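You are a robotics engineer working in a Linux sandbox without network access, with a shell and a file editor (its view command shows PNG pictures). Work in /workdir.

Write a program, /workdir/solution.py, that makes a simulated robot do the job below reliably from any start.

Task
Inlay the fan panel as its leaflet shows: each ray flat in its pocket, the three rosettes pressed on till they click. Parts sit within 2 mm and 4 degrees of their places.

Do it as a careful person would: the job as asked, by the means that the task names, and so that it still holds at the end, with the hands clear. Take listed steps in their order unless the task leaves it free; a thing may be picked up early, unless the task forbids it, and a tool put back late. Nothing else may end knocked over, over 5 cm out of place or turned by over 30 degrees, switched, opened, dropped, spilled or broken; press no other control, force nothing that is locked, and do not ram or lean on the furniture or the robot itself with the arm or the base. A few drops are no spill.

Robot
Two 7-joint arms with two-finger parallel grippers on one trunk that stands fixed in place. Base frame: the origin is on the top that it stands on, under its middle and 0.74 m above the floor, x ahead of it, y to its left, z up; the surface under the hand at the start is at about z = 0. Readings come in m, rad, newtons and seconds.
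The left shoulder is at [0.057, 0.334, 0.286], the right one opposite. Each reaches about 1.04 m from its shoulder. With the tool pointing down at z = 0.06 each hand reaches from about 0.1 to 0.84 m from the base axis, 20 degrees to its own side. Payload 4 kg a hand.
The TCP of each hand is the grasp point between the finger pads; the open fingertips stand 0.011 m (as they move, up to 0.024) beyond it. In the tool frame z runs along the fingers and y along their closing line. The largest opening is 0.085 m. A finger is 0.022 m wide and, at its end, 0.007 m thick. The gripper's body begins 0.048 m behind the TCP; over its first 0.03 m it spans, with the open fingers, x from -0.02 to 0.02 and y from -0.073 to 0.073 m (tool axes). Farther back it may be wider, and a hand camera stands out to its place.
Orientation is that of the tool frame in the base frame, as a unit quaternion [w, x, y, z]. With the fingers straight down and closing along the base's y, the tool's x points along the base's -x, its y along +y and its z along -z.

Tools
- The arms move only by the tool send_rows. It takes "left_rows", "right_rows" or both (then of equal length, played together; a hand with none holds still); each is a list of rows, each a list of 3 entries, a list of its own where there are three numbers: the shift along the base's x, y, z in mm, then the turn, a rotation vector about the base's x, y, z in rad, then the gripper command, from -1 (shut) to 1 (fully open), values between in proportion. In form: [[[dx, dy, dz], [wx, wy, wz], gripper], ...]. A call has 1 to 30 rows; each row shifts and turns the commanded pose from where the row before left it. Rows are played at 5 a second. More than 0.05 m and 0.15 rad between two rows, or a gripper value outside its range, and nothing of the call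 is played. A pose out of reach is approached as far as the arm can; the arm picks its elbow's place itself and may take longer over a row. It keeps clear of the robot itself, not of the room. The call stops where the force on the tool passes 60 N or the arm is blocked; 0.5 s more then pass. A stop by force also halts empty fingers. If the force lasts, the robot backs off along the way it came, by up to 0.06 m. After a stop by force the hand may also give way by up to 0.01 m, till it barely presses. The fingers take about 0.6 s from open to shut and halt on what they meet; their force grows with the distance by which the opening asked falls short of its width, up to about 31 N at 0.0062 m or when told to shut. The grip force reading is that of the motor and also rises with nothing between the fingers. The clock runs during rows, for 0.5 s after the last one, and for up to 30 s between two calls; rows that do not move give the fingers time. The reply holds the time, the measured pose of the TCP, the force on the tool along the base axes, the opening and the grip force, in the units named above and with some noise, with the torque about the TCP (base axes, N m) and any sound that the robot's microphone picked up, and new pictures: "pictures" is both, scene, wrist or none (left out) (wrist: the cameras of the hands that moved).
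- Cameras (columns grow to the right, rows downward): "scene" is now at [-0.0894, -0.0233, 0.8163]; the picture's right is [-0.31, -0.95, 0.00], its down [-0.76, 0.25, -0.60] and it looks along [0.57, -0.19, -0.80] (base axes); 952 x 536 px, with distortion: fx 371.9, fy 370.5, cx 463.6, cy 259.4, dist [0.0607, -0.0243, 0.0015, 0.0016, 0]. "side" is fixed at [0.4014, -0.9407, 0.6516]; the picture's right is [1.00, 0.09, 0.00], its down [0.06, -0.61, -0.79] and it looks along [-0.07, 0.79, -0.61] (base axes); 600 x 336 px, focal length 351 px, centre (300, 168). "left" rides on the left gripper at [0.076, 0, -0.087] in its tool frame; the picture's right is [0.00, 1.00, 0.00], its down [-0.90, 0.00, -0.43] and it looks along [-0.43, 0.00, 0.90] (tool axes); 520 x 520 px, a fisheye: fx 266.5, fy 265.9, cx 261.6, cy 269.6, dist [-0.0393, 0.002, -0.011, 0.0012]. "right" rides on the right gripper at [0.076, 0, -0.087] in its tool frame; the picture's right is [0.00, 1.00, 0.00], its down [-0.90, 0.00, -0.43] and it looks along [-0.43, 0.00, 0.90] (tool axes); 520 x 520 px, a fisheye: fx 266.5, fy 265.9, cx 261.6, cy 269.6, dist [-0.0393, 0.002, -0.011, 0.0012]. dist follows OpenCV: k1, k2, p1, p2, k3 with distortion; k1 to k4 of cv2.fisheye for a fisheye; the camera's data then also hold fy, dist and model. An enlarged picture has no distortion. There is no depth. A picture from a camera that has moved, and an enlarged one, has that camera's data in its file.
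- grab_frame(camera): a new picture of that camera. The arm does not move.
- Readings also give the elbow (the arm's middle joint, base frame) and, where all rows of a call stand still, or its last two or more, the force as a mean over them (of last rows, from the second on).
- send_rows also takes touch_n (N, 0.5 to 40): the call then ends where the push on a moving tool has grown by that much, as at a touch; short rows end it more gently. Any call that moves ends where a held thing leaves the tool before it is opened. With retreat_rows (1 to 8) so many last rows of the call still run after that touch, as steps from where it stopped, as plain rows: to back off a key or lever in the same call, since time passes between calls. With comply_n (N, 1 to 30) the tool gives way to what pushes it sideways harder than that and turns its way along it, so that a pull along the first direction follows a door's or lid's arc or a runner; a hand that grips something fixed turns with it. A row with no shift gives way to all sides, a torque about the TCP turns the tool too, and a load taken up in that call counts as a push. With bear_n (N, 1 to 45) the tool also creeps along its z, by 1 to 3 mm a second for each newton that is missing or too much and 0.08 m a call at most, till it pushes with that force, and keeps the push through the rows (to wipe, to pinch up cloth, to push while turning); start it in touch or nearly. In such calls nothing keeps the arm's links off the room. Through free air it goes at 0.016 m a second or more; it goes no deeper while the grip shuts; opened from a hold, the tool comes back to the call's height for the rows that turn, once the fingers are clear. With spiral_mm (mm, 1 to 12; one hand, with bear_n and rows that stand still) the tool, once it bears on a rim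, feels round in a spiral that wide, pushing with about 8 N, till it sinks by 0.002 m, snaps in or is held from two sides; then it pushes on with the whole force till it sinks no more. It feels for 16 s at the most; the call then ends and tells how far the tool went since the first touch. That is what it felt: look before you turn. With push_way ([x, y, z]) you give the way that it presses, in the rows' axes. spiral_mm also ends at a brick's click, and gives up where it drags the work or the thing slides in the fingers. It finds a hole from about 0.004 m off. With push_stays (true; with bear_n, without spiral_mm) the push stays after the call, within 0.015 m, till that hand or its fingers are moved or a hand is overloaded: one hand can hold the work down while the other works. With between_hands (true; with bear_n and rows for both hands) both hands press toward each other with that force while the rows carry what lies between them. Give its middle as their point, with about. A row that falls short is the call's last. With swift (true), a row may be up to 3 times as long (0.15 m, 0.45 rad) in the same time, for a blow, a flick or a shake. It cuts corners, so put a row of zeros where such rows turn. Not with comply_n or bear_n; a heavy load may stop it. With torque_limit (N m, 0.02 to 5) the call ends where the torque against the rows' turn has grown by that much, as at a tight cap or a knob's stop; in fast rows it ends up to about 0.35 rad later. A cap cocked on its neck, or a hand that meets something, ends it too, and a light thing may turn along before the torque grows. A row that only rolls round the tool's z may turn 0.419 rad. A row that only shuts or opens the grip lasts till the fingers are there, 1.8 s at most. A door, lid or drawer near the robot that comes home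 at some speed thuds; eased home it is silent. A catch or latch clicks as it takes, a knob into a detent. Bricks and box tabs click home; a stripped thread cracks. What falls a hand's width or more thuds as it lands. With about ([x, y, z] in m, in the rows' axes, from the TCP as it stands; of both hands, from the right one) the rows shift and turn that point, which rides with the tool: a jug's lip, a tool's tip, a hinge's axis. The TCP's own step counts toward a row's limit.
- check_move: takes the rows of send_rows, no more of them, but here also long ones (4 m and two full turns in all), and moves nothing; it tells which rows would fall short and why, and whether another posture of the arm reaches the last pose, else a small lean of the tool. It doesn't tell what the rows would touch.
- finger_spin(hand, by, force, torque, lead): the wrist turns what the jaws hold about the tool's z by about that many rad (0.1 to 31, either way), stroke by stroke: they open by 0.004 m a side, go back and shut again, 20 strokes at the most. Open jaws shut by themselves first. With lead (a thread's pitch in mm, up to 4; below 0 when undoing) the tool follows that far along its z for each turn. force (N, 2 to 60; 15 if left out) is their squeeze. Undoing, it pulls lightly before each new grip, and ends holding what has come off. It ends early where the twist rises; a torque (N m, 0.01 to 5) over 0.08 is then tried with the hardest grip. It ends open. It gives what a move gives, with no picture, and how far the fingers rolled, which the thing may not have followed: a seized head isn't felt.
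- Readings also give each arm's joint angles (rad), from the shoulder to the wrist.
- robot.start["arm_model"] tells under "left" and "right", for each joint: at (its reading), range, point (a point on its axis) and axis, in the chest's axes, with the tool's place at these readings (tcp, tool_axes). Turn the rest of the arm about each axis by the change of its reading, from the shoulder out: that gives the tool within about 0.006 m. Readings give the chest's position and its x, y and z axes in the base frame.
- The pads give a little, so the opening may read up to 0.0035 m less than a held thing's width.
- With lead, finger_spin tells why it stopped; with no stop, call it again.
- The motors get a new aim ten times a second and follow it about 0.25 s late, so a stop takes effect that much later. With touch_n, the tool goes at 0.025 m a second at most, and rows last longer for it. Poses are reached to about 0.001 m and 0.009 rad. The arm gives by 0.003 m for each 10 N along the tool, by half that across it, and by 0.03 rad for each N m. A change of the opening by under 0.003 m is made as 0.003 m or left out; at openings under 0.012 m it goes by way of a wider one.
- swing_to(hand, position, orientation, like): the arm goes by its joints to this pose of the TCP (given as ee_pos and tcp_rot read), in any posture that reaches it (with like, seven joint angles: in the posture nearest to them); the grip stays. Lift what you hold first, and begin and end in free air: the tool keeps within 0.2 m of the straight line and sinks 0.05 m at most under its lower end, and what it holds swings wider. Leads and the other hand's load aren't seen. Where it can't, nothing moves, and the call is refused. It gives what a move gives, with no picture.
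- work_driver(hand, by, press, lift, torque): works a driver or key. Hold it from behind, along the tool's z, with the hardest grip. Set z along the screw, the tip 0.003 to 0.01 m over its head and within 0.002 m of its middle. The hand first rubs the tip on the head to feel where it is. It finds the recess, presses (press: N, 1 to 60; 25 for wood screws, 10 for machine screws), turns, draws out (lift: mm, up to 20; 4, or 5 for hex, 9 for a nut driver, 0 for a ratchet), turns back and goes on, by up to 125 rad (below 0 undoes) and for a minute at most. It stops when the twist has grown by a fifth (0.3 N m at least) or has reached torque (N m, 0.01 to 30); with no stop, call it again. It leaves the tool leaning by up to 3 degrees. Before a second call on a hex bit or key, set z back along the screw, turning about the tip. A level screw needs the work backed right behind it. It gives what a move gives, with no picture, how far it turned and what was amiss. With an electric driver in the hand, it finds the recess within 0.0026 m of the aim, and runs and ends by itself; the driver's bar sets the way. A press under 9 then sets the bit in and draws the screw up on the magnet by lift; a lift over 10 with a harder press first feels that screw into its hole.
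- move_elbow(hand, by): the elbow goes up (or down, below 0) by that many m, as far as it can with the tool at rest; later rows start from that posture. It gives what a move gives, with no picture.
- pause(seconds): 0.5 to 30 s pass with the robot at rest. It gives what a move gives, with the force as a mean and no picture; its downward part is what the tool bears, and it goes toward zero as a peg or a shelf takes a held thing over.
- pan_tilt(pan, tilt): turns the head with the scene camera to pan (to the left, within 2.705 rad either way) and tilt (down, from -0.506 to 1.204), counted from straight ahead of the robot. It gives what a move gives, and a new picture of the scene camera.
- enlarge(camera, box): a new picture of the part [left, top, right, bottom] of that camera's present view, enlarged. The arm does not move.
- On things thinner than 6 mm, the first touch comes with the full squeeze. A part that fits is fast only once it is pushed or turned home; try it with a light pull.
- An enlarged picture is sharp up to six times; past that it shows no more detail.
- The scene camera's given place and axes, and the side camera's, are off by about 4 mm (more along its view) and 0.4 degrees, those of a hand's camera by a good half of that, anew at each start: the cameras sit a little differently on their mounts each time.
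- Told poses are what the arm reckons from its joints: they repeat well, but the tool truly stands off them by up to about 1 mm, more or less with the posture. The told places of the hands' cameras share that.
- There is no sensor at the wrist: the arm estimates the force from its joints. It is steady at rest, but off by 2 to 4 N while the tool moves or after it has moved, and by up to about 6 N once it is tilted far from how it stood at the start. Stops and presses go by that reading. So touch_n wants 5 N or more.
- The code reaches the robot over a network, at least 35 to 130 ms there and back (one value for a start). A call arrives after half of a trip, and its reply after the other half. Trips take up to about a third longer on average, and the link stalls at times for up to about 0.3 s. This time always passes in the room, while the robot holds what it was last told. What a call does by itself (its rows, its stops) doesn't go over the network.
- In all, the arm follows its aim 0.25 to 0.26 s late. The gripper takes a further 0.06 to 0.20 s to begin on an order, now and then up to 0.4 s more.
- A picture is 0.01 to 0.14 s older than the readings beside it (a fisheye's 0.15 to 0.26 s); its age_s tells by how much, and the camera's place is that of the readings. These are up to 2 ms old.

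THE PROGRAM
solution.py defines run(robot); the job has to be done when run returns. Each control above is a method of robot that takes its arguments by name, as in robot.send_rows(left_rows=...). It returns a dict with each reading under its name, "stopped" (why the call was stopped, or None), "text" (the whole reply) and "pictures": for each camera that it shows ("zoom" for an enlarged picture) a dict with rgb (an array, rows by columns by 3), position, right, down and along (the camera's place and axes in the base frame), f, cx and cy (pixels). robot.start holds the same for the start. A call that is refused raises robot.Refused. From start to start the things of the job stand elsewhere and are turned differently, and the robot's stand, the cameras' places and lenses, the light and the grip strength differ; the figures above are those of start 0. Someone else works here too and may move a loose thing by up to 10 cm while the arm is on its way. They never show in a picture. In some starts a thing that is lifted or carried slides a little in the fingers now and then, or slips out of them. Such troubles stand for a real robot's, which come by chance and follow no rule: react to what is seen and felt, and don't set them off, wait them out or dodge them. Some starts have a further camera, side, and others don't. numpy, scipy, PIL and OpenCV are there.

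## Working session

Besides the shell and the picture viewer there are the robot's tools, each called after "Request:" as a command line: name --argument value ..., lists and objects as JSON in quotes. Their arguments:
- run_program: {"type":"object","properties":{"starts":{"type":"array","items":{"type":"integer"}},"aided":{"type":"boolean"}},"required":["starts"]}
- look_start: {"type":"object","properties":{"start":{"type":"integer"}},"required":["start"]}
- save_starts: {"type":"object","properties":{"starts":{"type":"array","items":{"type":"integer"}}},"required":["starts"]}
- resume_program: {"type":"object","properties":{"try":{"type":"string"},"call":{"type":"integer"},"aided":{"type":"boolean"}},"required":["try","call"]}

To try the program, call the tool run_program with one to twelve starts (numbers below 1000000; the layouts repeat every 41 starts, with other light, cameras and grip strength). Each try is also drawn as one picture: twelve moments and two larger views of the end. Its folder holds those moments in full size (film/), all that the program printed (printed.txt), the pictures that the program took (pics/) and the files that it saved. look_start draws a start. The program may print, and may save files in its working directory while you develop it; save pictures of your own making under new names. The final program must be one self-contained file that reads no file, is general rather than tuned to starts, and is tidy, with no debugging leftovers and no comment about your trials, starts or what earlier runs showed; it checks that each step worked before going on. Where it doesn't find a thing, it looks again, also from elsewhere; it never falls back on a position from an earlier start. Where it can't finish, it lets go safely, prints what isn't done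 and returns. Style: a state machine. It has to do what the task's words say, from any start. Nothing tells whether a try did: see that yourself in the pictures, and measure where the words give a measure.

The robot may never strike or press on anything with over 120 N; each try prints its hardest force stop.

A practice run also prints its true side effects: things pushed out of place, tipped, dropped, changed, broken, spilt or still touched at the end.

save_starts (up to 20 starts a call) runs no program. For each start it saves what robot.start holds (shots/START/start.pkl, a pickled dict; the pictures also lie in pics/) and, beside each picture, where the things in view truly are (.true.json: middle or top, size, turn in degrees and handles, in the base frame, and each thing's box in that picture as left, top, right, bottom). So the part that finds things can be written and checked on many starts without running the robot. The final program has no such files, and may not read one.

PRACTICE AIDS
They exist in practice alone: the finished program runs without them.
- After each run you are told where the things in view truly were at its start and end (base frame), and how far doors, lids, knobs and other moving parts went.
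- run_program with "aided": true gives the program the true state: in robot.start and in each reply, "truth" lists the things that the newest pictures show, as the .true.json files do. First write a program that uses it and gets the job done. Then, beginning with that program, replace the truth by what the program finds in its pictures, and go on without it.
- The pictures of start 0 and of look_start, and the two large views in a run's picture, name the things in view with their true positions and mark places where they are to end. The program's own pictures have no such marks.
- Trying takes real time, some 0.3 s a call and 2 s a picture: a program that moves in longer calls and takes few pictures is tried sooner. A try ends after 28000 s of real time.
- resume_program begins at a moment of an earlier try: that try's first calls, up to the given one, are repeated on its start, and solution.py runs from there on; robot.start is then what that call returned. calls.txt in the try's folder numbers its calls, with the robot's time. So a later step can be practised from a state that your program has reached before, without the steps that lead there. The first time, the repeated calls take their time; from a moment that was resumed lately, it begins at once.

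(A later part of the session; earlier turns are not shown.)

Request:
run_program --starts '[212,213,214,215,216,217,218,219,220,221,222,223]'

```text
start 212: the program ran to its end; ended at 502 s after 344 calls; force stops 0; side effects: none; picture: runs/053_start212/film.png
truly, at the start (base frame, m): fan panel middle [0.322, -0.146, 0.021], turned -90.0 degrees; walnut ray middle [0.355, 0.14, 0.021], turned -90.0 degrees; lime ray middle [0.218, -0.413, 0.021], turned -84.0 degrees; cherry ray middle [0.235, 0.14, 0.021], turned -90.0 degrees; lime ray middle [0.415, 0.14, 0.021], turned 90.0 degrees; walnut ray middle [0.42, -0.521, 0.021], turned 2.0 degrees; lime ray middle [0.571, -0.482, 0.012], turned -155.0 degrees; cherry ray middle [0.315, -0.433, 0.021], turned -90.0 degrees; lime ray middle [0.295, 0.14, 0.021], turned 90.0 degrees; walnut ray middle [0.518, 0.171, 0.021], turned 139.0 degrees; large rosette middle [0.254, -0.598, 0.02], turned -85.0 degrees; small rosette middle [0.255, 0.26, 0.02], turned -90.0 degrees; small rosette middle [0.378, 0.259, 0.02], turned 145.0 degrees; fan panel leaflet middle [0.62, -0.15, 0.133], turned -90.0 degrees; ray board middle [0.355, 0.185, 0.005], turned -90.0 degrees; rosette board middle [0.355, -0.485, 0.005], turned -90.0 degrees
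truly, at the end (base frame, m): fan panel middle [0.322, -0.146, 0.021], turned -90.0 degrees; walnut ray middle [0.361, -0.145, 0.032], turned 0.0 degrees; lime ray middle [0.355, -0.179, 0.032], turned -19.0 degrees; cherry ray middle [0.337, -0.081, 0.032], turned 40.0 degrees; lime ray middle [0.311, -0.059, 0.032], turned 60.0 degrees; walnut ray middle [0.279, -0.244, 0.032], turned -80.0 degrees; lime ray middle [0.311, -0.232, 0.032], turned -60.0 degrees; cherry ray middle [0.338, -0.209, 0.032], turned -40.0 degrees; lime ray middle [0.355, -0.111, 0.032], turned 20.0 degrees; walnut ray middle [0.278, -0.047, 0.032], turned 81.0 degrees; large rosette middle [0.261, -0.146, 0.043], turned -90.0 degrees; small rosette middle [0.235, -0.304, 0.039], turned -44.0 degrees; small rosette middle [0.233, 0.012, 0.039], turned 136.0 degrees; rosette board middle [0.355, -0.485, 0.005], turned -90.0 degrees; orange t-shirt middle [0.291, 0.427, 0.043], its own corners (two of the hem, then the upper outer ends) [[0.3, 0.333, 0.004], [0.274, 0.437, 0.002], [0.419, 0.347, 0.011], [0.225, 0.362, 0.001]], the middle of its top edge [0.324, 0.537, 0.004], 12% lying open; duster middle [0.557, 0.392, 0.018], its own corners [[0.616, 0.449, 0.003], [0.659, 0.372, 0.007], [0.42, 0.34, 0.001], [0.587, 0.465, 0.009]], 31% lying open
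The fan panel is inlaid.

start 213: the program ran to its end; ended at 573 s after 347 calls; force stops 0; side effects: none; picture: runs/053_start213/film.png
truly, at the start (base frame, m): fan panel middle [0.275, 0.005, 0.021], turned -87.0 degrees; walnut ray middle [0.305, 0.29, 0.021], turned -90.0 degrees; lime ray middle [0.195, -0.283, 0.021], turned 90.0 degrees; cherry ray middle [0.185, 0.29, 0.021], turned -90.0 degrees; lime ray middle [0.365, 0.29, 0.021], turned 90.0 degrees; walnut ray middle [0.361, -0.419, 0.021], turned 158.0 degrees; lime ray middle [0.44, -0.304, 0.021], turned 174.0 degrees; cherry ray middle [0.265, -0.283, 0.021], turned -90.0 degrees; lime ray middle [0.245, 0.29, 0.021], turned 90.0 degrees; walnut ray middle [0.469, 0.322, 0.017], turned -98.0 degrees; large rosette middle [0.2, -0.464, 0.019], turned 61.0 degrees; small rosette middle [0.189, 0.414, 0.02], turned 44.0 degrees; small rosette middle [0.278, 0.416, 0.02], turned -180.0 degrees; fan panel leaflet middle [0.581, -0.006, 0.133], turned -90.0 degrees; ray board middle [0.305, 0.335, 0.005], turned -90.0 degrees; duster middle [0.507, 0.542, 0.018], its own corners [[0.566, 0.599, 0.003], [0.609, 0.522, 0.007], [0.37, 0.49, 0.001], [0.538, 0.615, 0.009]], 31% lying open
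truly, at the end (base frame, m): fan panel middle [0.275, 0.006, 0.021], turned -87.0 degrees; walnut ray middle [0.313, 0.007, 0.032], turned 2.0 degrees; lime ray middle [0.305, 0.041, 0.032], turned 23.0 degrees; cherry ray middle [0.293, -0.058, 0.032], turned -37.0 degrees; lime ray middle [0.309, -0.027, 0.032], turned -17.0 degrees; walnut ray middle [0.235, -0.095, 0.032], turned -78.0 degrees; lime ray middle [0.267, -0.081, 0.032], turned -57.0 degrees; cherry ray middle [0.287, 0.07, 0.032], turned 43.0 degrees; lime ray middle [0.259, 0.092, 0.032], turned 63.0 degrees; walnut ray middle [0.227, 0.101, 0.032], turned 83.0 degrees; large rosette middle [0.214, 0.003, 0.043], turned 32.0 degrees; small rosette middle [0.18, 0.159, 0.039], turned 2.0 degrees; small rosette middle [0.194, -0.156, 0.039], turned -178.0 degrees; duster middle [0.507, 0.542, 0.018], its own corners [[0.566, 0.599, 0.003], [0.609, 0.522, 0.007], [0.37, 0.49, 0.001], [0.538, 0.615, 0.009]], 31% lying open; orange t-shirt middle [0.241, 0.577, 0.043], its own corners (two of the hem, then the upper outer ends) [[0.25, 0.483, 0.004], [0.224, 0.587, 0.002], [0.369, 0.497, 0.011], [0.175, 0.512, 0.001]], the middle of its top edge [0.274, 0.687, 0.004], 12% lying open; rosette board middle [0.305, -0.335, 0.005], turned -90.0 degrees
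The fan panel is inlaid.

start 214: the program ran to its end; ended at 511 s after 348 calls; force stops 0; side effects: none; picture: runs/053_start214/film.png
truly, at the start (base frame, m): fan panel middle [0.279, -0.045, 0.021], turned 95.0 degrees; walnut ray middle [0.355, 0.24, 0.021], turned -90.0 degrees; lime ray middle [0.245, -0.333, 0.021], turned 90.0 degrees; cherry ray middle [0.235, 0.24, 0.021], turned -90.0 degrees; lime ray middle [0.415, 0.24, 0.021], turned 90.0 degrees; walnut ray middle [0.39, -0.506, 0.02], turned -133.0 degrees; lime ray middle [0.529, -0.354, 0.018], turned -148.0 degrees; cherry ray middle [0.315, -0.333, 0.021], turned -90.0 degrees; lime ray middle [0.295, 0.24, 0.021], turned 90.0 degrees; walnut ray middle [0.475, 0.24, 0.021], turned -90.0 degrees; large rosette middle [0.229, -0.501, 0.02], turned -133.0 degrees; small rosette middle [0.327, 0.351, 0.02], turned 94.0 degrees; small rosette middle [0.412, 0.368, 0.02], turned 5.0 degrees; fan panel leaflet middle [0.628, -0.061, 0.133], turned -91.0 degrees; ray board middle [0.355, 0.285, 0.005], turned -90.0 degrees; rosette board middle [0.355, -0.385, 0.005], turned -90.0 degrees
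truly, at the end (base frame, m): fan panel middle [0.279, -0.045, 0.021], turned 95.0 degrees; walnut ray middle [0.332, -0.139, 0.032], turned -95.0 degrees; lime ray middle [0.25, -0.082, 0.032], turned -155.0 degrees; cherry ray middle [0.259, 0.017, 0.032], turned 145.0 degrees; lime ray middle [0.283, 0.042, 0.032], turned 125.0 degrees; walnut ray middle [0.241, -0.048, 0.032], turned -175.0 degrees; lime ray middle [0.298, -0.13, 0.032], turned -115.0 degrees; cherry ray middle [0.27, -0.11, 0.032], turned -135.0 degrees; lime ray middle [0.244, -0.014, 0.032], turned 165.0 degrees; walnut ray middle [0.315, 0.057, 0.032], turned 105.0 degrees; large rosette middle [0.34, -0.04, 0.043], turned -54.0 degrees; small rosette middle [0.381, -0.195, 0.039], turned 50.0 degrees; small rosette middle [0.353, 0.12, 0.039], turned 5.0 degrees; orange t-shirt middle [0.291, 0.527, 0.043], its own corners (two of the hem, then the upper outer ends) [[0.3, 0.433, 0.004], [0.274, 0.537, 0.002], [0.419, 0.447, 0.011], [0.225, 0.462, 0.001]], the middle of its top edge [0.324, 0.637, 0.004], 12% lying open; duster middle [0.557, 0.492, 0.018], its own corners [[0.616, 0.549, 0.003], [0.659, 0.472, 0.007], [0.42, 0.44, 0.001], [0.587, 0.565, 0.009]], 31% lying open; rosette board middle [0.355, -0.385, 0.005], turned -90.0 degrees
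The fan panel is inlaid.

start 215: the program ran to its end; ended at 501 s after 349 calls; force stops 0; side effects: none; picture: runs/053_start215/film.png
truly, at the start (base frame, m): fan panel middle [0.218, -0.052, 0.021], turned 83.0 degrees; walnut ray middle [0.355, 0.24, 0.021], turned -90.0 degrees; lime ray middle [0.245, -0.333, 0.021], turned 90.0 degrees; cherry ray middle [0.235, 0.24, 0.021], turned -90.0 degrees; lime ray middle [0.415, 0.24, 0.021], turned 90.0 degrees; walnut ray middle [0.385, -0.333, 0.021], turned 90.0 degrees; lime ray middle [0.522, -0.413, 0.019], turned 147.0 degrees; cherry ray middle [0.315, -0.333, 0.021], turned -90.0 degrees; lime ray middle [0.295, 0.24, 0.021], turned 90.0 degrees; walnut ray middle [0.499, 0.309, 0.021], turned 114.0 degrees; large rosette middle [0.287, -0.499, 0.02], turned 117.0 degrees; small rosette middle [0.255, 0.36, 0.02], turned -90.0 degrees; small rosette middle [0.377, 0.353, 0.02], turned 63.0 degrees; fan panel leaflet middle [0.62, -0.05, 0.133], turned -90.0 degrees; ray board middle [0.355, 0.285, 0.005], turned -90.0 degrees; duster middle [0.557, 0.492, 0.018], its own corners [[0.616, 0.549, 0.003], [0.659, 0.472, 0.007], [0.42, 0.44, 0.001], [0.587, 0.565, 0.009]], 31% lying open
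truly, at the end (base frame, m): fan panel middle [0.218, -0.052, 0.021], turned 83.0 degrees; walnut ray middle [0.18, -0.047, 0.032], turned 173.0 degrees; lime ray middle [0.218, -0.139, 0.032], turned -127.0 degrees; cherry ray middle [0.211, 0.014, 0.032], turned 133.0 degrees; lime ray middle [0.181, -0.082, 0.032], turned -167.0 degrees; walnut ray middle [0.249, -0.155, 0.032], turned -107.0 degrees; lime ray middle [0.19, -0.014, 0.032], turned 153.0 degrees; cherry ray middle [0.194, -0.114, 0.032], turned -147.0 degrees; lime ray middle [0.24, 0.032, 0.032], turned 113.0 degrees; walnut ray middle [0.274, 0.04, 0.032], turned 93.0 degrees; large rosette middle [0.278, -0.06, 0.043], turned 173.0 degrees; small rosette middle [0.285, -0.22, 0.039], turned -97.0 degrees; small rosette middle [0.325, 0.094, 0.039], turned 38.0 degrees; orange t-shirt middle [0.291, 0.527, 0.043], its own corners (two of the hem, then the upper outer ends) [[0.3, 0.433, 0.004], [0.274, 0.537, 0.002], [0.419, 0.447, 0.011], [0.225, 0.462, 0.001]], the middle of its top edge [0.324, 0.637, 0.004], 12% lying open; duster middle [0.557, 0.492, 0.018], its own corners [[0.616, 0.549, 0.003], [0.659, 0.472, 0.007], [0.42, 0.44, 0.001], [0.587, 0.565, 0.009]], 31% lying open; rosette board middle [0.355, -0.385, 0.005], turned -90.0 degrees
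The fan panel is inlaid.

start 216: the program ran to its end; ended at 528 s after 352 calls; force stops 0; side effects: none; picture: runs/053_start216/film.png
truly, at the start (base frame, m): fan panel middle [0.285, 0.004, 0.021], turned 1.0 degrees; walnut ray middle [0.355, 0.24, 0.021], turned -90.0 degrees; lime ray middle [0.239, -0.319, 0.021], turned 87.0 degrees; cherry ray middle [0.235, 0.24, 0.021], turned -90.0 degrees; lime ray middle [0.415, 0.24, 0.021], turned 90.0 degrees; walnut ray middle [0.409, -0.301, 0.021], turned 137.0 degrees; lime ray middle [0.577, -0.366, 0.012], turned 67.0 degrees; cherry ray middle [0.34, -0.459, 0.021], turned 92.0 degrees; lime ray middle [0.295, 0.24, 0.021], turned 90.0 degrees; walnut ray middle [0.532, 0.301, 0.018], turned 166.0 degrees; large rosette middle [0.226, -0.485, 0.02], turned -122.0 degrees; small rosette middle [0.289, 0.348, 0.02], turned 175.0 degrees; small rosette middle [0.345, 0.36, 0.02], turned -90.0 degrees; fan panel leaflet middle [0.626, -0.013, 0.133], turned -92.0 degrees; ray board middle [0.355, 0.285, 0.005], turned -90.0 degrees; duster middle [0.557, 0.492, 0.018], its own corners [[0.616, 0.549, 0.003], [0.659, 0.472, 0.007], [0.42, 0.44, 0.001], [0.587, 0.565, 0.009]], 31% lying open
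truly, at the end (base frame, m): fan panel middle [0.285, 0.004, 0.021], turned 1.0 degrees; walnut ray middle [0.188, -0.041, 0.032], turned 171.0 degrees; lime ray middle [0.372, -0.006, 0.032], turned 31.0 degrees; cherry ray middle [0.349, 0.02, 0.032], turned 50.0 degrees; lime ray middle [0.251, 0.037, 0.032], turned 111.0 degrees; walnut ray middle [0.285, 0.043, 0.032], turned 90.0 degrees; lime ray middle [0.199, -0.008, 0.032], turned 151.0 degrees; cherry ray middle [0.221, 0.019, 0.032], turned 130.0 degrees; lime ray middle [0.319, 0.037, 0.032], turned 71.0 degrees; walnut ray middle [0.384, -0.039, 0.032], turned 11.0 degrees; large rosette middle [0.286, -0.057, 0.043], turned -119.0 degrees; small rosette middle [0.444, -0.082, 0.039], turned 136.0 degrees; small rosette middle [0.128, -0.085, 0.039], turned -90.0 degrees; orange t-shirt middle [0.291, 0.527, 0.043], its own corners (two of the hem, then the upper outer ends) [[0.3, 0.433, 0.004], [0.274, 0.537, 0.002], [0.419, 0.447, 0.011], [0.225, 0.462, 0.001]], the middle of its top edge [0.324, 0.637, 0.004], 12% lying open; duster middle [0.557, 0.492, 0.018], its own corners [[0.616, 0.549, 0.003], [0.659, 0.472, 0.007], [0.42, 0.44, 0.001], [0.587, 0.565, 0.009]], 31% lying open; rosette board middle [0.346, -0.377, 0.005], turned -93.0 degrees
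The fan panel is inlaid.

start 217: the program ran to its end; ended at 733 s after 450 calls; force stops 0; side effects: none; picture: runs/053_start217/film.png
truly, at the start (base frame, m): fan panel middle [0.316, -0.037, 0.021], turned -91.0 degrees; walnut ray middle [0.355, 0.24, 0.021], turned -90.0 degrees; lime ray middle [0.245, -0.333, 0.021], turned 90.0 degrees; cherry ray middle [0.227, 0.245, 0.021], turned 80.0 degrees; lime ray middle [0.415, 0.24, 0.021], turned 90.0 degrees; walnut ray middle [0.385, -0.333, 0.021], turned 90.0 degrees; lime ray middle [0.496, -0.354, 0.021], turned -2.0 degrees; cherry ray middle [0.315, -0.333, 0.021], turned -90.0 degrees; lime ray middle [0.295, 0.24, 0.021], turned 90.0 degrees; walnut ray middle [0.475, 0.24, 0.021], turned -90.0 degrees; large rosette middle [0.335, -0.462, 0.02], turned -3.0 degrees; small rosette middle [0.237, 0.358, 0.02], turned 52.0 degrees; small rosette middle [0.355, 0.348, 0.02], turned -59.0 degrees; fan panel leaflet middle [0.62, -0.05, 0.133], turned -90.0 degrees; ray board middle [0.355, 0.285, 0.005], turned -90.0 degrees; duster middle [0.557, 0.492, 0.018], its own corners [[0.616, 0.549, 0.003], [0.659, 0.472, 0.007], [0.42, 0.44, 0.001], [0.588, 0.565, 0.009]], 31% lying open
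truly, at the end (base frame, m): fan panel middle [0.315, -0.036, 0.021], turned -91.0 degrees; walnut ray middle [0.354, -0.037, 0.032], turned -1.0 degrees; lime ray middle [0.28, -0.236, 0.012], turned 18.0 degrees; cherry ray middle [0.332, 0.028, 0.032], turned 38.0 degrees; lime ray middle [0.307, 0.051, 0.032], turned 59.0 degrees; walnut ray middle [0.269, -0.132, 0.032], turned -82.0 degrees; lime ray middle [0.302, -0.121, 0.032], turned -61.0 degrees; cherry ray middle [0.329, -0.1, 0.032], turned -41.0 degrees; lime ray middle [0.349, -0.003, 0.032], turned 18.0 degrees; walnut ray middle [0.274, 0.063, 0.032], turned 78.0 degrees; large rosette middle [0.335, -0.462, 0.02], turned -3.0 degrees; small rosette middle [0.237, 0.358, 0.02], turned 52.0 degrees; small rosette middle [0.355, 0.348, 0.02], turned -59.0 degrees; orange t-shirt middle [0.291, 0.527, 0.043], its own corners (two of the hem, then the upper outer ends) [[0.3, 0.433, 0.004], [0.274, 0.537, 0.002], [0.419, 0.447, 0.011], [0.225, 0.462, 0.001]], the middle of its top edge [0.324, 0.637, 0.004], 12% lying open; duster middle [0.557, 0.492, 0.018], its own corners [[0.616, 0.549, 0.003], [0.659, 0.472, 0.007], [0.42, 0.44, 0.001], [0.588, 0.565, 0.009]], 31% lying open; rosette board middle [0.355, -0.385, 0.005], turned -90.0 degrees
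A part has slipped out of the left hand.
Stopping: the lime ray in pocket 4 won't go home
Not done: lime ray in pocket 4, large rosette, right small rosette, left small rosette

start 218: the program ran to its end; ended at 542 s after 356 calls; force stops 0; side effects: none; picture: runs/053_start218/film.png
truly, at the start (base frame, m): fan panel middle [0.323, -0.097, 0.021], turned -85.0 degrees; walnut ray middle [0.355, 0.19, 0.021], turned -90.0 degrees; lime ray middle [0.245, -0.383, 0.021], turned 90.0 degrees; cherry ray middle [0.235, 0.19, 0.021], turned -90.0 degrees; lime ray middle [0.415, 0.19, 0.021], turned 90.0 degrees; walnut ray middle [0.421, -0.362, 0.021], turned 144.0 degrees; lime ray middle [0.406, -0.525, 0.021], turned -175.0 degrees; cherry ray middle [0.315, -0.383, 0.021], turned -90.0 degrees; lime ray middle [0.295, 0.19, 0.021], turned 90.0 degrees; walnut ray middle [0.475, 0.19, 0.021], turned -90.0 degrees; large rosette middle [0.27, -0.54, 0.02], turned -173.0 degrees; small rosette middle [0.3, 0.31, 0.02], turned 179.0 degrees; small rosette middle [0.409, 0.301, 0.02], turned 141.0 degrees; fan panel leaflet middle [0.625, -0.097, 0.133], turned -89.0 degrees; ray board middle [0.355, 0.235, 0.005], turned -90.0 degrees; rosette board middle [0.355, -0.435, 0.005], turned -90.0 degrees
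truly, at the end (base frame, m): fan panel middle [0.323, -0.097, 0.021], turned -85.0 degrees; walnut ray middle [0.288, -0.199, 0.032], turned -75.0 degrees; lime ray middle [0.358, -0.128, 0.032], turned -15.0 degrees; cherry ray middle [0.331, -0.032, 0.032], turned 45.0 degrees; lime ray middle [0.304, -0.012, 0.032], turned 66.0 degrees; walnut ray middle [0.27, -0.003, 0.032], turned 86.0 degrees; lime ray middle [0.32, -0.185, 0.032], turned -54.0 degrees; cherry ray middle [0.344, -0.16, 0.032], turned -35.0 degrees; lime ray middle [0.352, -0.06, 0.032], turned 26.0 degrees; walnut ray middle [0.361, -0.094, 0.032], turned 5.0 degrees; large rosette middle [0.262, -0.103, 0.043], turned -173.0 degrees; small rosette middle [0.25, -0.263, 0.039], turned -175.0 degrees; small rosette middle [0.22, 0.052, 0.039], turned 141.0 degrees; orange t-shirt middle [0.291, 0.477, 0.043], its own corners (two of the hem, then the upper outer ends) [[0.3, 0.383, 0.004], [0.274, 0.487, 0.002], [0.419, 0.397, 0.011], [0.225, 0.412, 0.001]], the middle of its top edge [0.324, 0.587, 0.004], 12% lying open; rosette board middle [0.355, -0.435, 0.005], turned -90.0 degrees; duster middle [0.557, 0.442, 0.018], its own corners [[0.616, 0.499, 0.003], [0.659, 0.422, 0.007], [0.42, 0.39, 0.001], [0.587, 0.515, 0.009]], 31% lying open
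The fan panel is inlaid.

start 219: the program ran to its end; ended at 503 s after 351 calls; force stops 0; side effects: none; picture: runs/053_start219/film.png
truly, at the start (base frame, m): fan panel middle [0.311, -0.091, 0.021], turned -89.0 degrees; walnut ray middle [0.355, 0.19, 0.021], turned -90.0 degrees; lime ray middle [0.245, -0.383, 0.021], turned 90.0 degrees; cherry ray middle [0.235, 0.19, 0.021], turned -90.0 degrees; lime ray middle [0.415, 0.19, 0.021], turned 90.0 degrees; walnut ray middle [0.415, -0.34, 0.021], turned -4.0 degrees; lime ray middle [0.499, -0.466, 0.021], turned 135.0 degrees; cherry ray middle [0.315, -0.383, 0.021], turned -90.0 degrees; lime ray middle [0.295, 0.19, 0.021], turned 90.0 degrees; walnut ray middle [0.51, 0.226, 0.021], turned -110.0 degrees; large rosette middle [0.25, -0.531, 0.02], turned 56.0 degrees; small rosette middle [0.255, 0.31, 0.02], turned -90.0 degrees; small rosette middle [0.366, 0.293, 0.02], turned -25.0 degrees; ray board middle [0.355, 0.235, 0.005], turned -90.0 degrees; duster middle [0.557, 0.442, 0.018], its own corners [[0.616, 0.499, 0.003], [0.659, 0.422, 0.007], [0.42, 0.39, 0.001], [0.588, 0.515, 0.009]], 31% lying open; fan panel leaflet middle [0.629, -0.104, 0.133], turned -89.0 degrees
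truly, at the end (base frame, m): fan panel middle [0.312, -0.091, 0.021], turned -89.0 degrees; walnut ray middle [0.269, -0.189, 0.032], turned -79.0 degrees; lime ray middle [0.345, -0.124, 0.032], turned -19.0 degrees; cherry ray middle [0.326, -0.027, 0.032], turned 41.0 degrees; lime ray middle [0.343, -0.056, 0.032], turned 21.0 degrees; walnut ray middle [0.35, -0.09, 0.032], turned 1.0 degrees; lime ray middle [0.302, -0.178, 0.032], turned -59.0 degrees; cherry ray middle [0.328, -0.155, 0.032], turned -39.0 degrees; lime ray middle [0.299, -0.004, 0.032], turned 61.0 degrees; walnut ray middle [0.266, 0.007, 0.032], turned 81.0 degrees; large rosette middle [0.25, -0.092, 0.043], turned 61.0 degrees; small rosette middle [0.226, -0.25, 0.039], turned -89.0 degrees; small rosette middle [0.22, 0.066, 0.039], turned 1.0 degrees; orange t-shirt middle [0.291, 0.477, 0.043], its own corners (two of the hem, then the upper outer ends) [[0.3, 0.383, 0.004], [0.274, 0.487, 0.002], [0.419, 0.397, 0.011], [0.225, 0.412, 0.001]], the middle of its top edge [0.324, 0.587, 0.004], 12% lying open; rosette board middle [0.355, -0.435, 0.005], turned -90.0 degrees; duster middle [0.557, 0.442, 0.018], its own corners [[0.616, 0.499, 0.003], [0.659, 0.422, 0.007], [0.42, 0.39, 0.001], [0.588, 0.515, 0.009]], 31% lying open
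The fan panel is inlaid.

start 220: the program ran to its end; ended at 509 s after 344 calls; force stops 0; side effects: none; picture: runs/053_start220/film.png
truly, at the start (base frame, m): fan panel middle [0.301, 0.008, 0.021], turned -90.0 degrees; walnut ray middle [0.439, 0.401, 0.021], turned 177.0 degrees; lime ray middle [0.245, -0.283, 0.021], turned 90.0 degrees; cherry ray middle [0.233, 0.291, 0.021], turned -89.0 degrees; lime ray middle [0.413, 0.292, 0.021], turned 91.0 degrees; walnut ray middle [0.5, -0.381, 0.021], turned 45.0 degrees; lime ray middle [0.506, -0.275, 0.021], turned -172.0 degrees; cherry ray middle [0.315, -0.283, 0.021], turned -90.0 degrees; lime ray middle [0.293, 0.291, 0.021], turned 91.0 degrees; walnut ray middle [0.473, 0.293, 0.021], turned -89.0 degrees; large rosette middle [0.364, -0.447, 0.02], turned 7.0 degrees; small rosette middle [0.252, 0.411, 0.02], turned -89.0 degrees; small rosette middle [0.318, 0.403, 0.02], turned -140.0 degrees; fan panel leaflet middle [0.62, 0.0, 0.133], turned -90.0 degrees; ray board middle [0.353, 0.337, 0.005], turned -89.0 degrees; rosette board middle [0.355, -0.335, 0.005], turned -90.0 degrees
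truly, at the end (base frame, m): fan panel middle [0.301, 0.008, 0.021], turned -90.0 degrees; walnut ray middle [0.257, 0.106, 0.032], turned 80.0 degrees; lime ray middle [0.333, 0.042, 0.032], turned 20.0 degrees; cherry ray middle [0.317, -0.056, 0.032], turned -40.0 degrees; lime ray middle [0.29, 0.094, 0.032], turned 60.0 degrees; walnut ray middle [0.34, 0.008, 0.032], turned 1.0 degrees; lime ray middle [0.29, -0.079, 0.032], turned -60.0 degrees; cherry ray middle [0.316, 0.072, 0.032], turned 40.0 degrees; lime ray middle [0.334, -0.027, 0.032], turned -20.0 degrees; walnut ray middle [0.258, -0.091, 0.032], turned -80.0 degrees; large rosette middle [0.24, 0.007, 0.043], turned 0.0 degrees; small rosette middle [0.212, 0.165, 0.039], turned -135.0 degrees; small rosette middle [0.214, -0.151, 0.039], turned -135.0 degrees; orange t-shirt middle [0.291, 0.577, 0.043], its own corners (two of the hem, then the upper outer ends) [[0.3, 0.483, 0.004], [0.274, 0.587, 0.002], [0.419, 0.497, 0.011], [0.225, 0.512, 0.001]], the middle of its top edge [0.324, 0.687, 0.004], 12% lying open; duster middle [0.557, 0.542, 0.018], its own corners [[0.616, 0.599, 0.003], [0.658, 0.522, 0.007], [0.42, 0.49, 0.001], [0.587, 0.615, 0.009]], 31% lying open; ray board middle [0.353, 0.337, 0.005], turned -89.0 degrees
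The fan panel is inlaid.

start 221: the program ran to its end; ended at 562 s after 361 calls; force stops 0; side effects: none; picture: runs/053_start221/film.png
truly, at the start (base frame, m): fan panel middle [0.308, -0.146, 0.021], turned -90.0 degrees; walnut ray middle [0.355, 0.14, 0.021], turned -90.0 degrees; lime ray middle [0.212, -0.407, 0.021], turned 46.0 degrees; cherry ray middle [0.235, 0.14, 0.021], turned -90.0 degrees; lime ray middle [0.415, 0.14, 0.021], turned 90.0 degrees; walnut ray middle [0.385, -0.433, 0.021], turned 90.0 degrees; lime ray middle [0.516, -0.493, 0.021], turned 178.0 degrees; cherry ray middle [0.315, -0.433, 0.021], turned -90.0 degrees; lime ray middle [0.295, 0.14, 0.021], turned 90.0 degrees; walnut ray middle [0.475, 0.14, 0.021], turned -90.0 degrees; large rosette middle [0.247, -0.611, 0.02], turned 170.0 degrees; small rosette middle [0.255, 0.26, 0.02], turned -90.0 degrees; small rosette middle [0.345, 0.26, 0.02], turned -90.0 degrees; ray board middle [0.355, 0.185, 0.005], turned -90.0 degrees; fan panel leaflet middle [0.632, -0.134, 0.133], turned -90.0 degrees; rosette board middle [0.355, -0.485, 0.005], turned -90.0 degrees
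truly, at the end (base frame, m): fan panel middle [0.308, -0.146, 0.021], turned -90.0 degrees; walnut ray middle [0.264, -0.244, 0.032], turned -80.0 degrees; lime ray middle [0.341, -0.112, 0.032], turned 20.0 degrees; cherry ray middle [0.323, -0.082, 0.032], turned 40.0 degrees; lime ray middle [0.34, -0.18, 0.032], turned -20.0 degrees; walnut ray middle [0.264, -0.048, 0.032], turned 80.0 degrees; lime ray middle [0.296, -0.233, 0.032], turned -60.0 degrees; cherry ray middle [0.323, -0.21, 0.032], turned -40.0 degrees; lime ray middle [0.297, -0.06, 0.032], turned 60.0 degrees; walnut ray middle [0.346, -0.146, 0.032], turned 0.0 degrees; large rosette middle [0.247, -0.146, 0.043], turned -180.0 degrees; small rosette middle [0.22, -0.304, 0.039], turned -45.0 degrees; small rosette middle [0.219, 0.012, 0.039], turned -90.0 degrees; rosette board middle [0.355, -0.486, 0.005], turned -90.0 degrees; orange t-shirt middle [0.291, 0.427, 0.043], its own corners (two of the hem, then the upper outer ends) [[0.3, 0.333, 0.004], [0.274, 0.437, 0.002], [0.419, 0.347, 0.011], [0.225, 0.362, 0.001]], the middle of its top edge [0.324, 0.537, 0.004], 12% lying open; duster middle [0.557, 0.392, 0.018], its own corners [[0.616, 0.449, 0.003], [0.659, 0.372, 0.007], [0.42, 0.34, 0.001], [0.587, 0.465, 0.009]], 31% lying open
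The fan panel is inlaid.

start 222: the program ran to its end; ended at 536 s after 350 calls; force stops 0; side effects: none; picture: runs/053_start222/film.png
truly, at the start (base frame, m): fan panel middle [0.313, -0.053, 0.021], turned -94.0 degrees; walnut ray middle [0.355, 0.24, 0.021], turned -90.0 degrees; lime ray middle [0.245, -0.333, 0.021], turned 90.0 degrees; cherry ray middle [0.235, 0.24, 0.021], turned -90.0 degrees; lime ray middle [0.415, 0.24, 0.021], turned 90.0 degrees; walnut ray middle [0.385, -0.333, 0.021], turned 90.0 degrees; lime ray middle [0.532, -0.369, 0.016], turned -106.0 degrees; cherry ray middle [0.315, -0.333, 0.021], turned -90.0 degrees; lime ray middle [0.295, 0.24, 0.021], turned 90.0 degrees; walnut ray middle [0.526, 0.238, 0.019], turned -152.0 degrees; large rosette middle [0.211, -0.514, 0.019], turned 102.0 degrees; small rosette middle [0.423, 0.361, 0.02], turned 100.0 degrees; small rosette middle [0.323, 0.359, 0.02], turned 81.0 degrees; fan panel leaflet middle [0.62, -0.05, 0.133], turned -90.0 degrees; duster middle [0.557, 0.492, 0.018], its own corners [[0.616, 0.549, 0.003], [0.659, 0.472, 0.007], [0.42, 0.44, 0.001], [0.588, 0.565, 0.009]], 31% lying open; ray board middle [0.355, 0.285, 0.005], turned -90.0 degrees
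truly, at the end (base frame, m): fan panel middle [0.313, -0.053, 0.021], turned -94.0 degrees; walnut ray middle [0.277, 0.048, 0.032], turned 75.0 degrees; lime ray middle [0.343, -0.09, 0.032], turned -24.0 degrees; cherry ray middle [0.333, 0.009, 0.032], turned 36.0 degrees; lime ray middle [0.308, 0.033, 0.032], turned 56.0 degrees; walnut ray middle [0.261, -0.148, 0.032], turned -84.0 degrees; lime ray middle [0.295, -0.139, 0.032], turned -64.0 degrees; cherry ray middle [0.323, -0.119, 0.032], turned -44.0 degrees; lime ray middle [0.348, -0.022, 0.032], turned 15.0 degrees; walnut ray middle [0.352, -0.057, 0.032], turned -4.0 degrees; large rosette middle [0.252, -0.049, 0.043], turned 85.0 degrees; small rosette middle [0.213, -0.204, 0.039], turned 85.0 degrees; small rosette middle [0.237, 0.111, 0.039], turned 86.0 degrees; orange t-shirt middle [0.291, 0.527, 0.043], its own corners (two of the hem, then the upper outer ends) [[0.3, 0.433, 0.004], [0.274, 0.537, 0.002], [0.419, 0.447, 0.011], [0.225, 0.462, 0.001]], the middle of its top edge [0.324, 0.637, 0.004], 12% lying open; duster middle [0.557, 0.492, 0.018], its own corners [[0.616, 0.549, 0.003], [0.659, 0.472, 0.007], [0.42, 0.44, 0.001], [0.588, 0.565, 0.009]], 31% lying open; rosette board middle [0.355, -0.385, 0.005], turned -90.0 degrees
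The fan panel is inlaid.

start 223: the program ran to its end; ended at 525 s after 350 calls; force stops 0; side effects: none; picture: runs/053_start223/film.png
truly, at the start (base frame, m): fan panel middle [0.313, -0.001, 0.021], turned -89.0 degrees; walnut ray middle [0.355, 0.29, 0.021], turned -90.0 degrees; lime ray middle [0.245, -0.283, 0.021], turned 90.0 degrees; cherry ray middle [0.235, 0.29, 0.021], turned -90.0 degrees; lime ray middle [0.415, 0.29, 0.021], turned 90.0 degrees; walnut ray middle [0.382, -0.413, 0.021], turned 96.0 degrees; lime ray middle [0.497, -0.313, 0.021], turned -95.0 degrees; cherry ray middle [0.315, -0.283, 0.021], turned -90.0 degrees; lime ray middle [0.295, 0.29, 0.021], turned 90.0 degrees; walnut ray middle [0.475, 0.29, 0.021], turned -90.0 degrees; large rosette middle [0.208, -0.431, 0.02], turned 160.0 degrees; small rosette middle [0.255, 0.41, 0.02], turned -90.0 degrees; small rosette middle [0.345, 0.41, 0.02], turned -90.0 degrees; fan panel leaflet middle [0.625, 0.081, 0.133], turned -90.0 degrees; ray board middle [0.355, 0.335, 0.005], turned -90.0 degrees; rosette board middle [0.355, -0.335, 0.005], turned -90.0 degrees
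truly, at the end (base frame, m): fan panel middle [0.313, -0.001, 0.021], turned -89.0 degrees; walnut ray middle [0.352, -0.001, 0.032], turned 0.0 degrees; lime ray middle [0.345, 0.033, 0.032], turned 20.0 degrees; cherry ray middle [0.329, -0.065, 0.032], turned -39.0 degrees; lime ray middle [0.301, 0.085, 0.032], turned 61.0 degrees; walnut ray middle [0.27, -0.1, 0.032], turned -79.0 degrees; lime ray middle [0.303, -0.088, 0.032], turned -60.0 degrees; cherry ray middle [0.328, 0.063, 0.032], turned 40.0 degrees; lime ray middle [0.346, -0.035, 0.032], turned -20.0 degrees; walnut ray middle [0.269, 0.096, 0.032], turned 80.0 degrees; large rosette middle [0.252, -0.002, 0.043], turned 90.0 degrees; small rosette middle [0.224, 0.156, 0.039], turned -135.0 degrees; small rosette middle [0.226, -0.16, 0.039], turned -89.0 degrees; orange t-shirt middle [0.291, 0.577, 0.043], its own corners (two of the hem, then the upper outer ends) [[0.3, 0.483, 0.004], [0.274, 0.587, 0.002], [0.419, 0.497, 0.011], [0.225, 0.512, 0.001]], the middle of its top edge [0.324, 0.687, 0.004], 12% lying open; duster middle [0.557, 0.542, 0.018], its own corners [[0.616, 0.599, 0.003], [0.658, 0.522, 0.007], [0.42, 0.49, 0.001], [0.587, 0.615, 0.009]], 31% lying open; ray board middle [0.355, 0.335, 0.005], turned -90.0 degrees
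The fan panel is inlaid.
```

```bash
cd /workdir; md5sum main.py solution.py; ls runs | tail -15; ls runs/053_start217 | head; cat runs/053_start217/printed.txt; ls runs/053_start217/pics | wc -l; wc -l main.py
```

```text
743674785f6345fe9c3aaa7a8ccedfee  main.py
743674785f6345fe9c3aaa7a8ccedfee  solution.py
052_start155
052_start156
052_start157
053_start212
053_start213
053_start214
053_start215
053_start216
053_start217
053_start218
053_start219
053_start220
053_start221
053_start222
053_start223
calls.txt
film
film.png
pics
printed.txt
solution.py
A part has slipped out of the left hand.
Stopping: the lime ray in pocket 4 won't go home
Not done: lime ray in pocket 4, large rosette, right small rosette, left small rosette
238
1500 main.py
```

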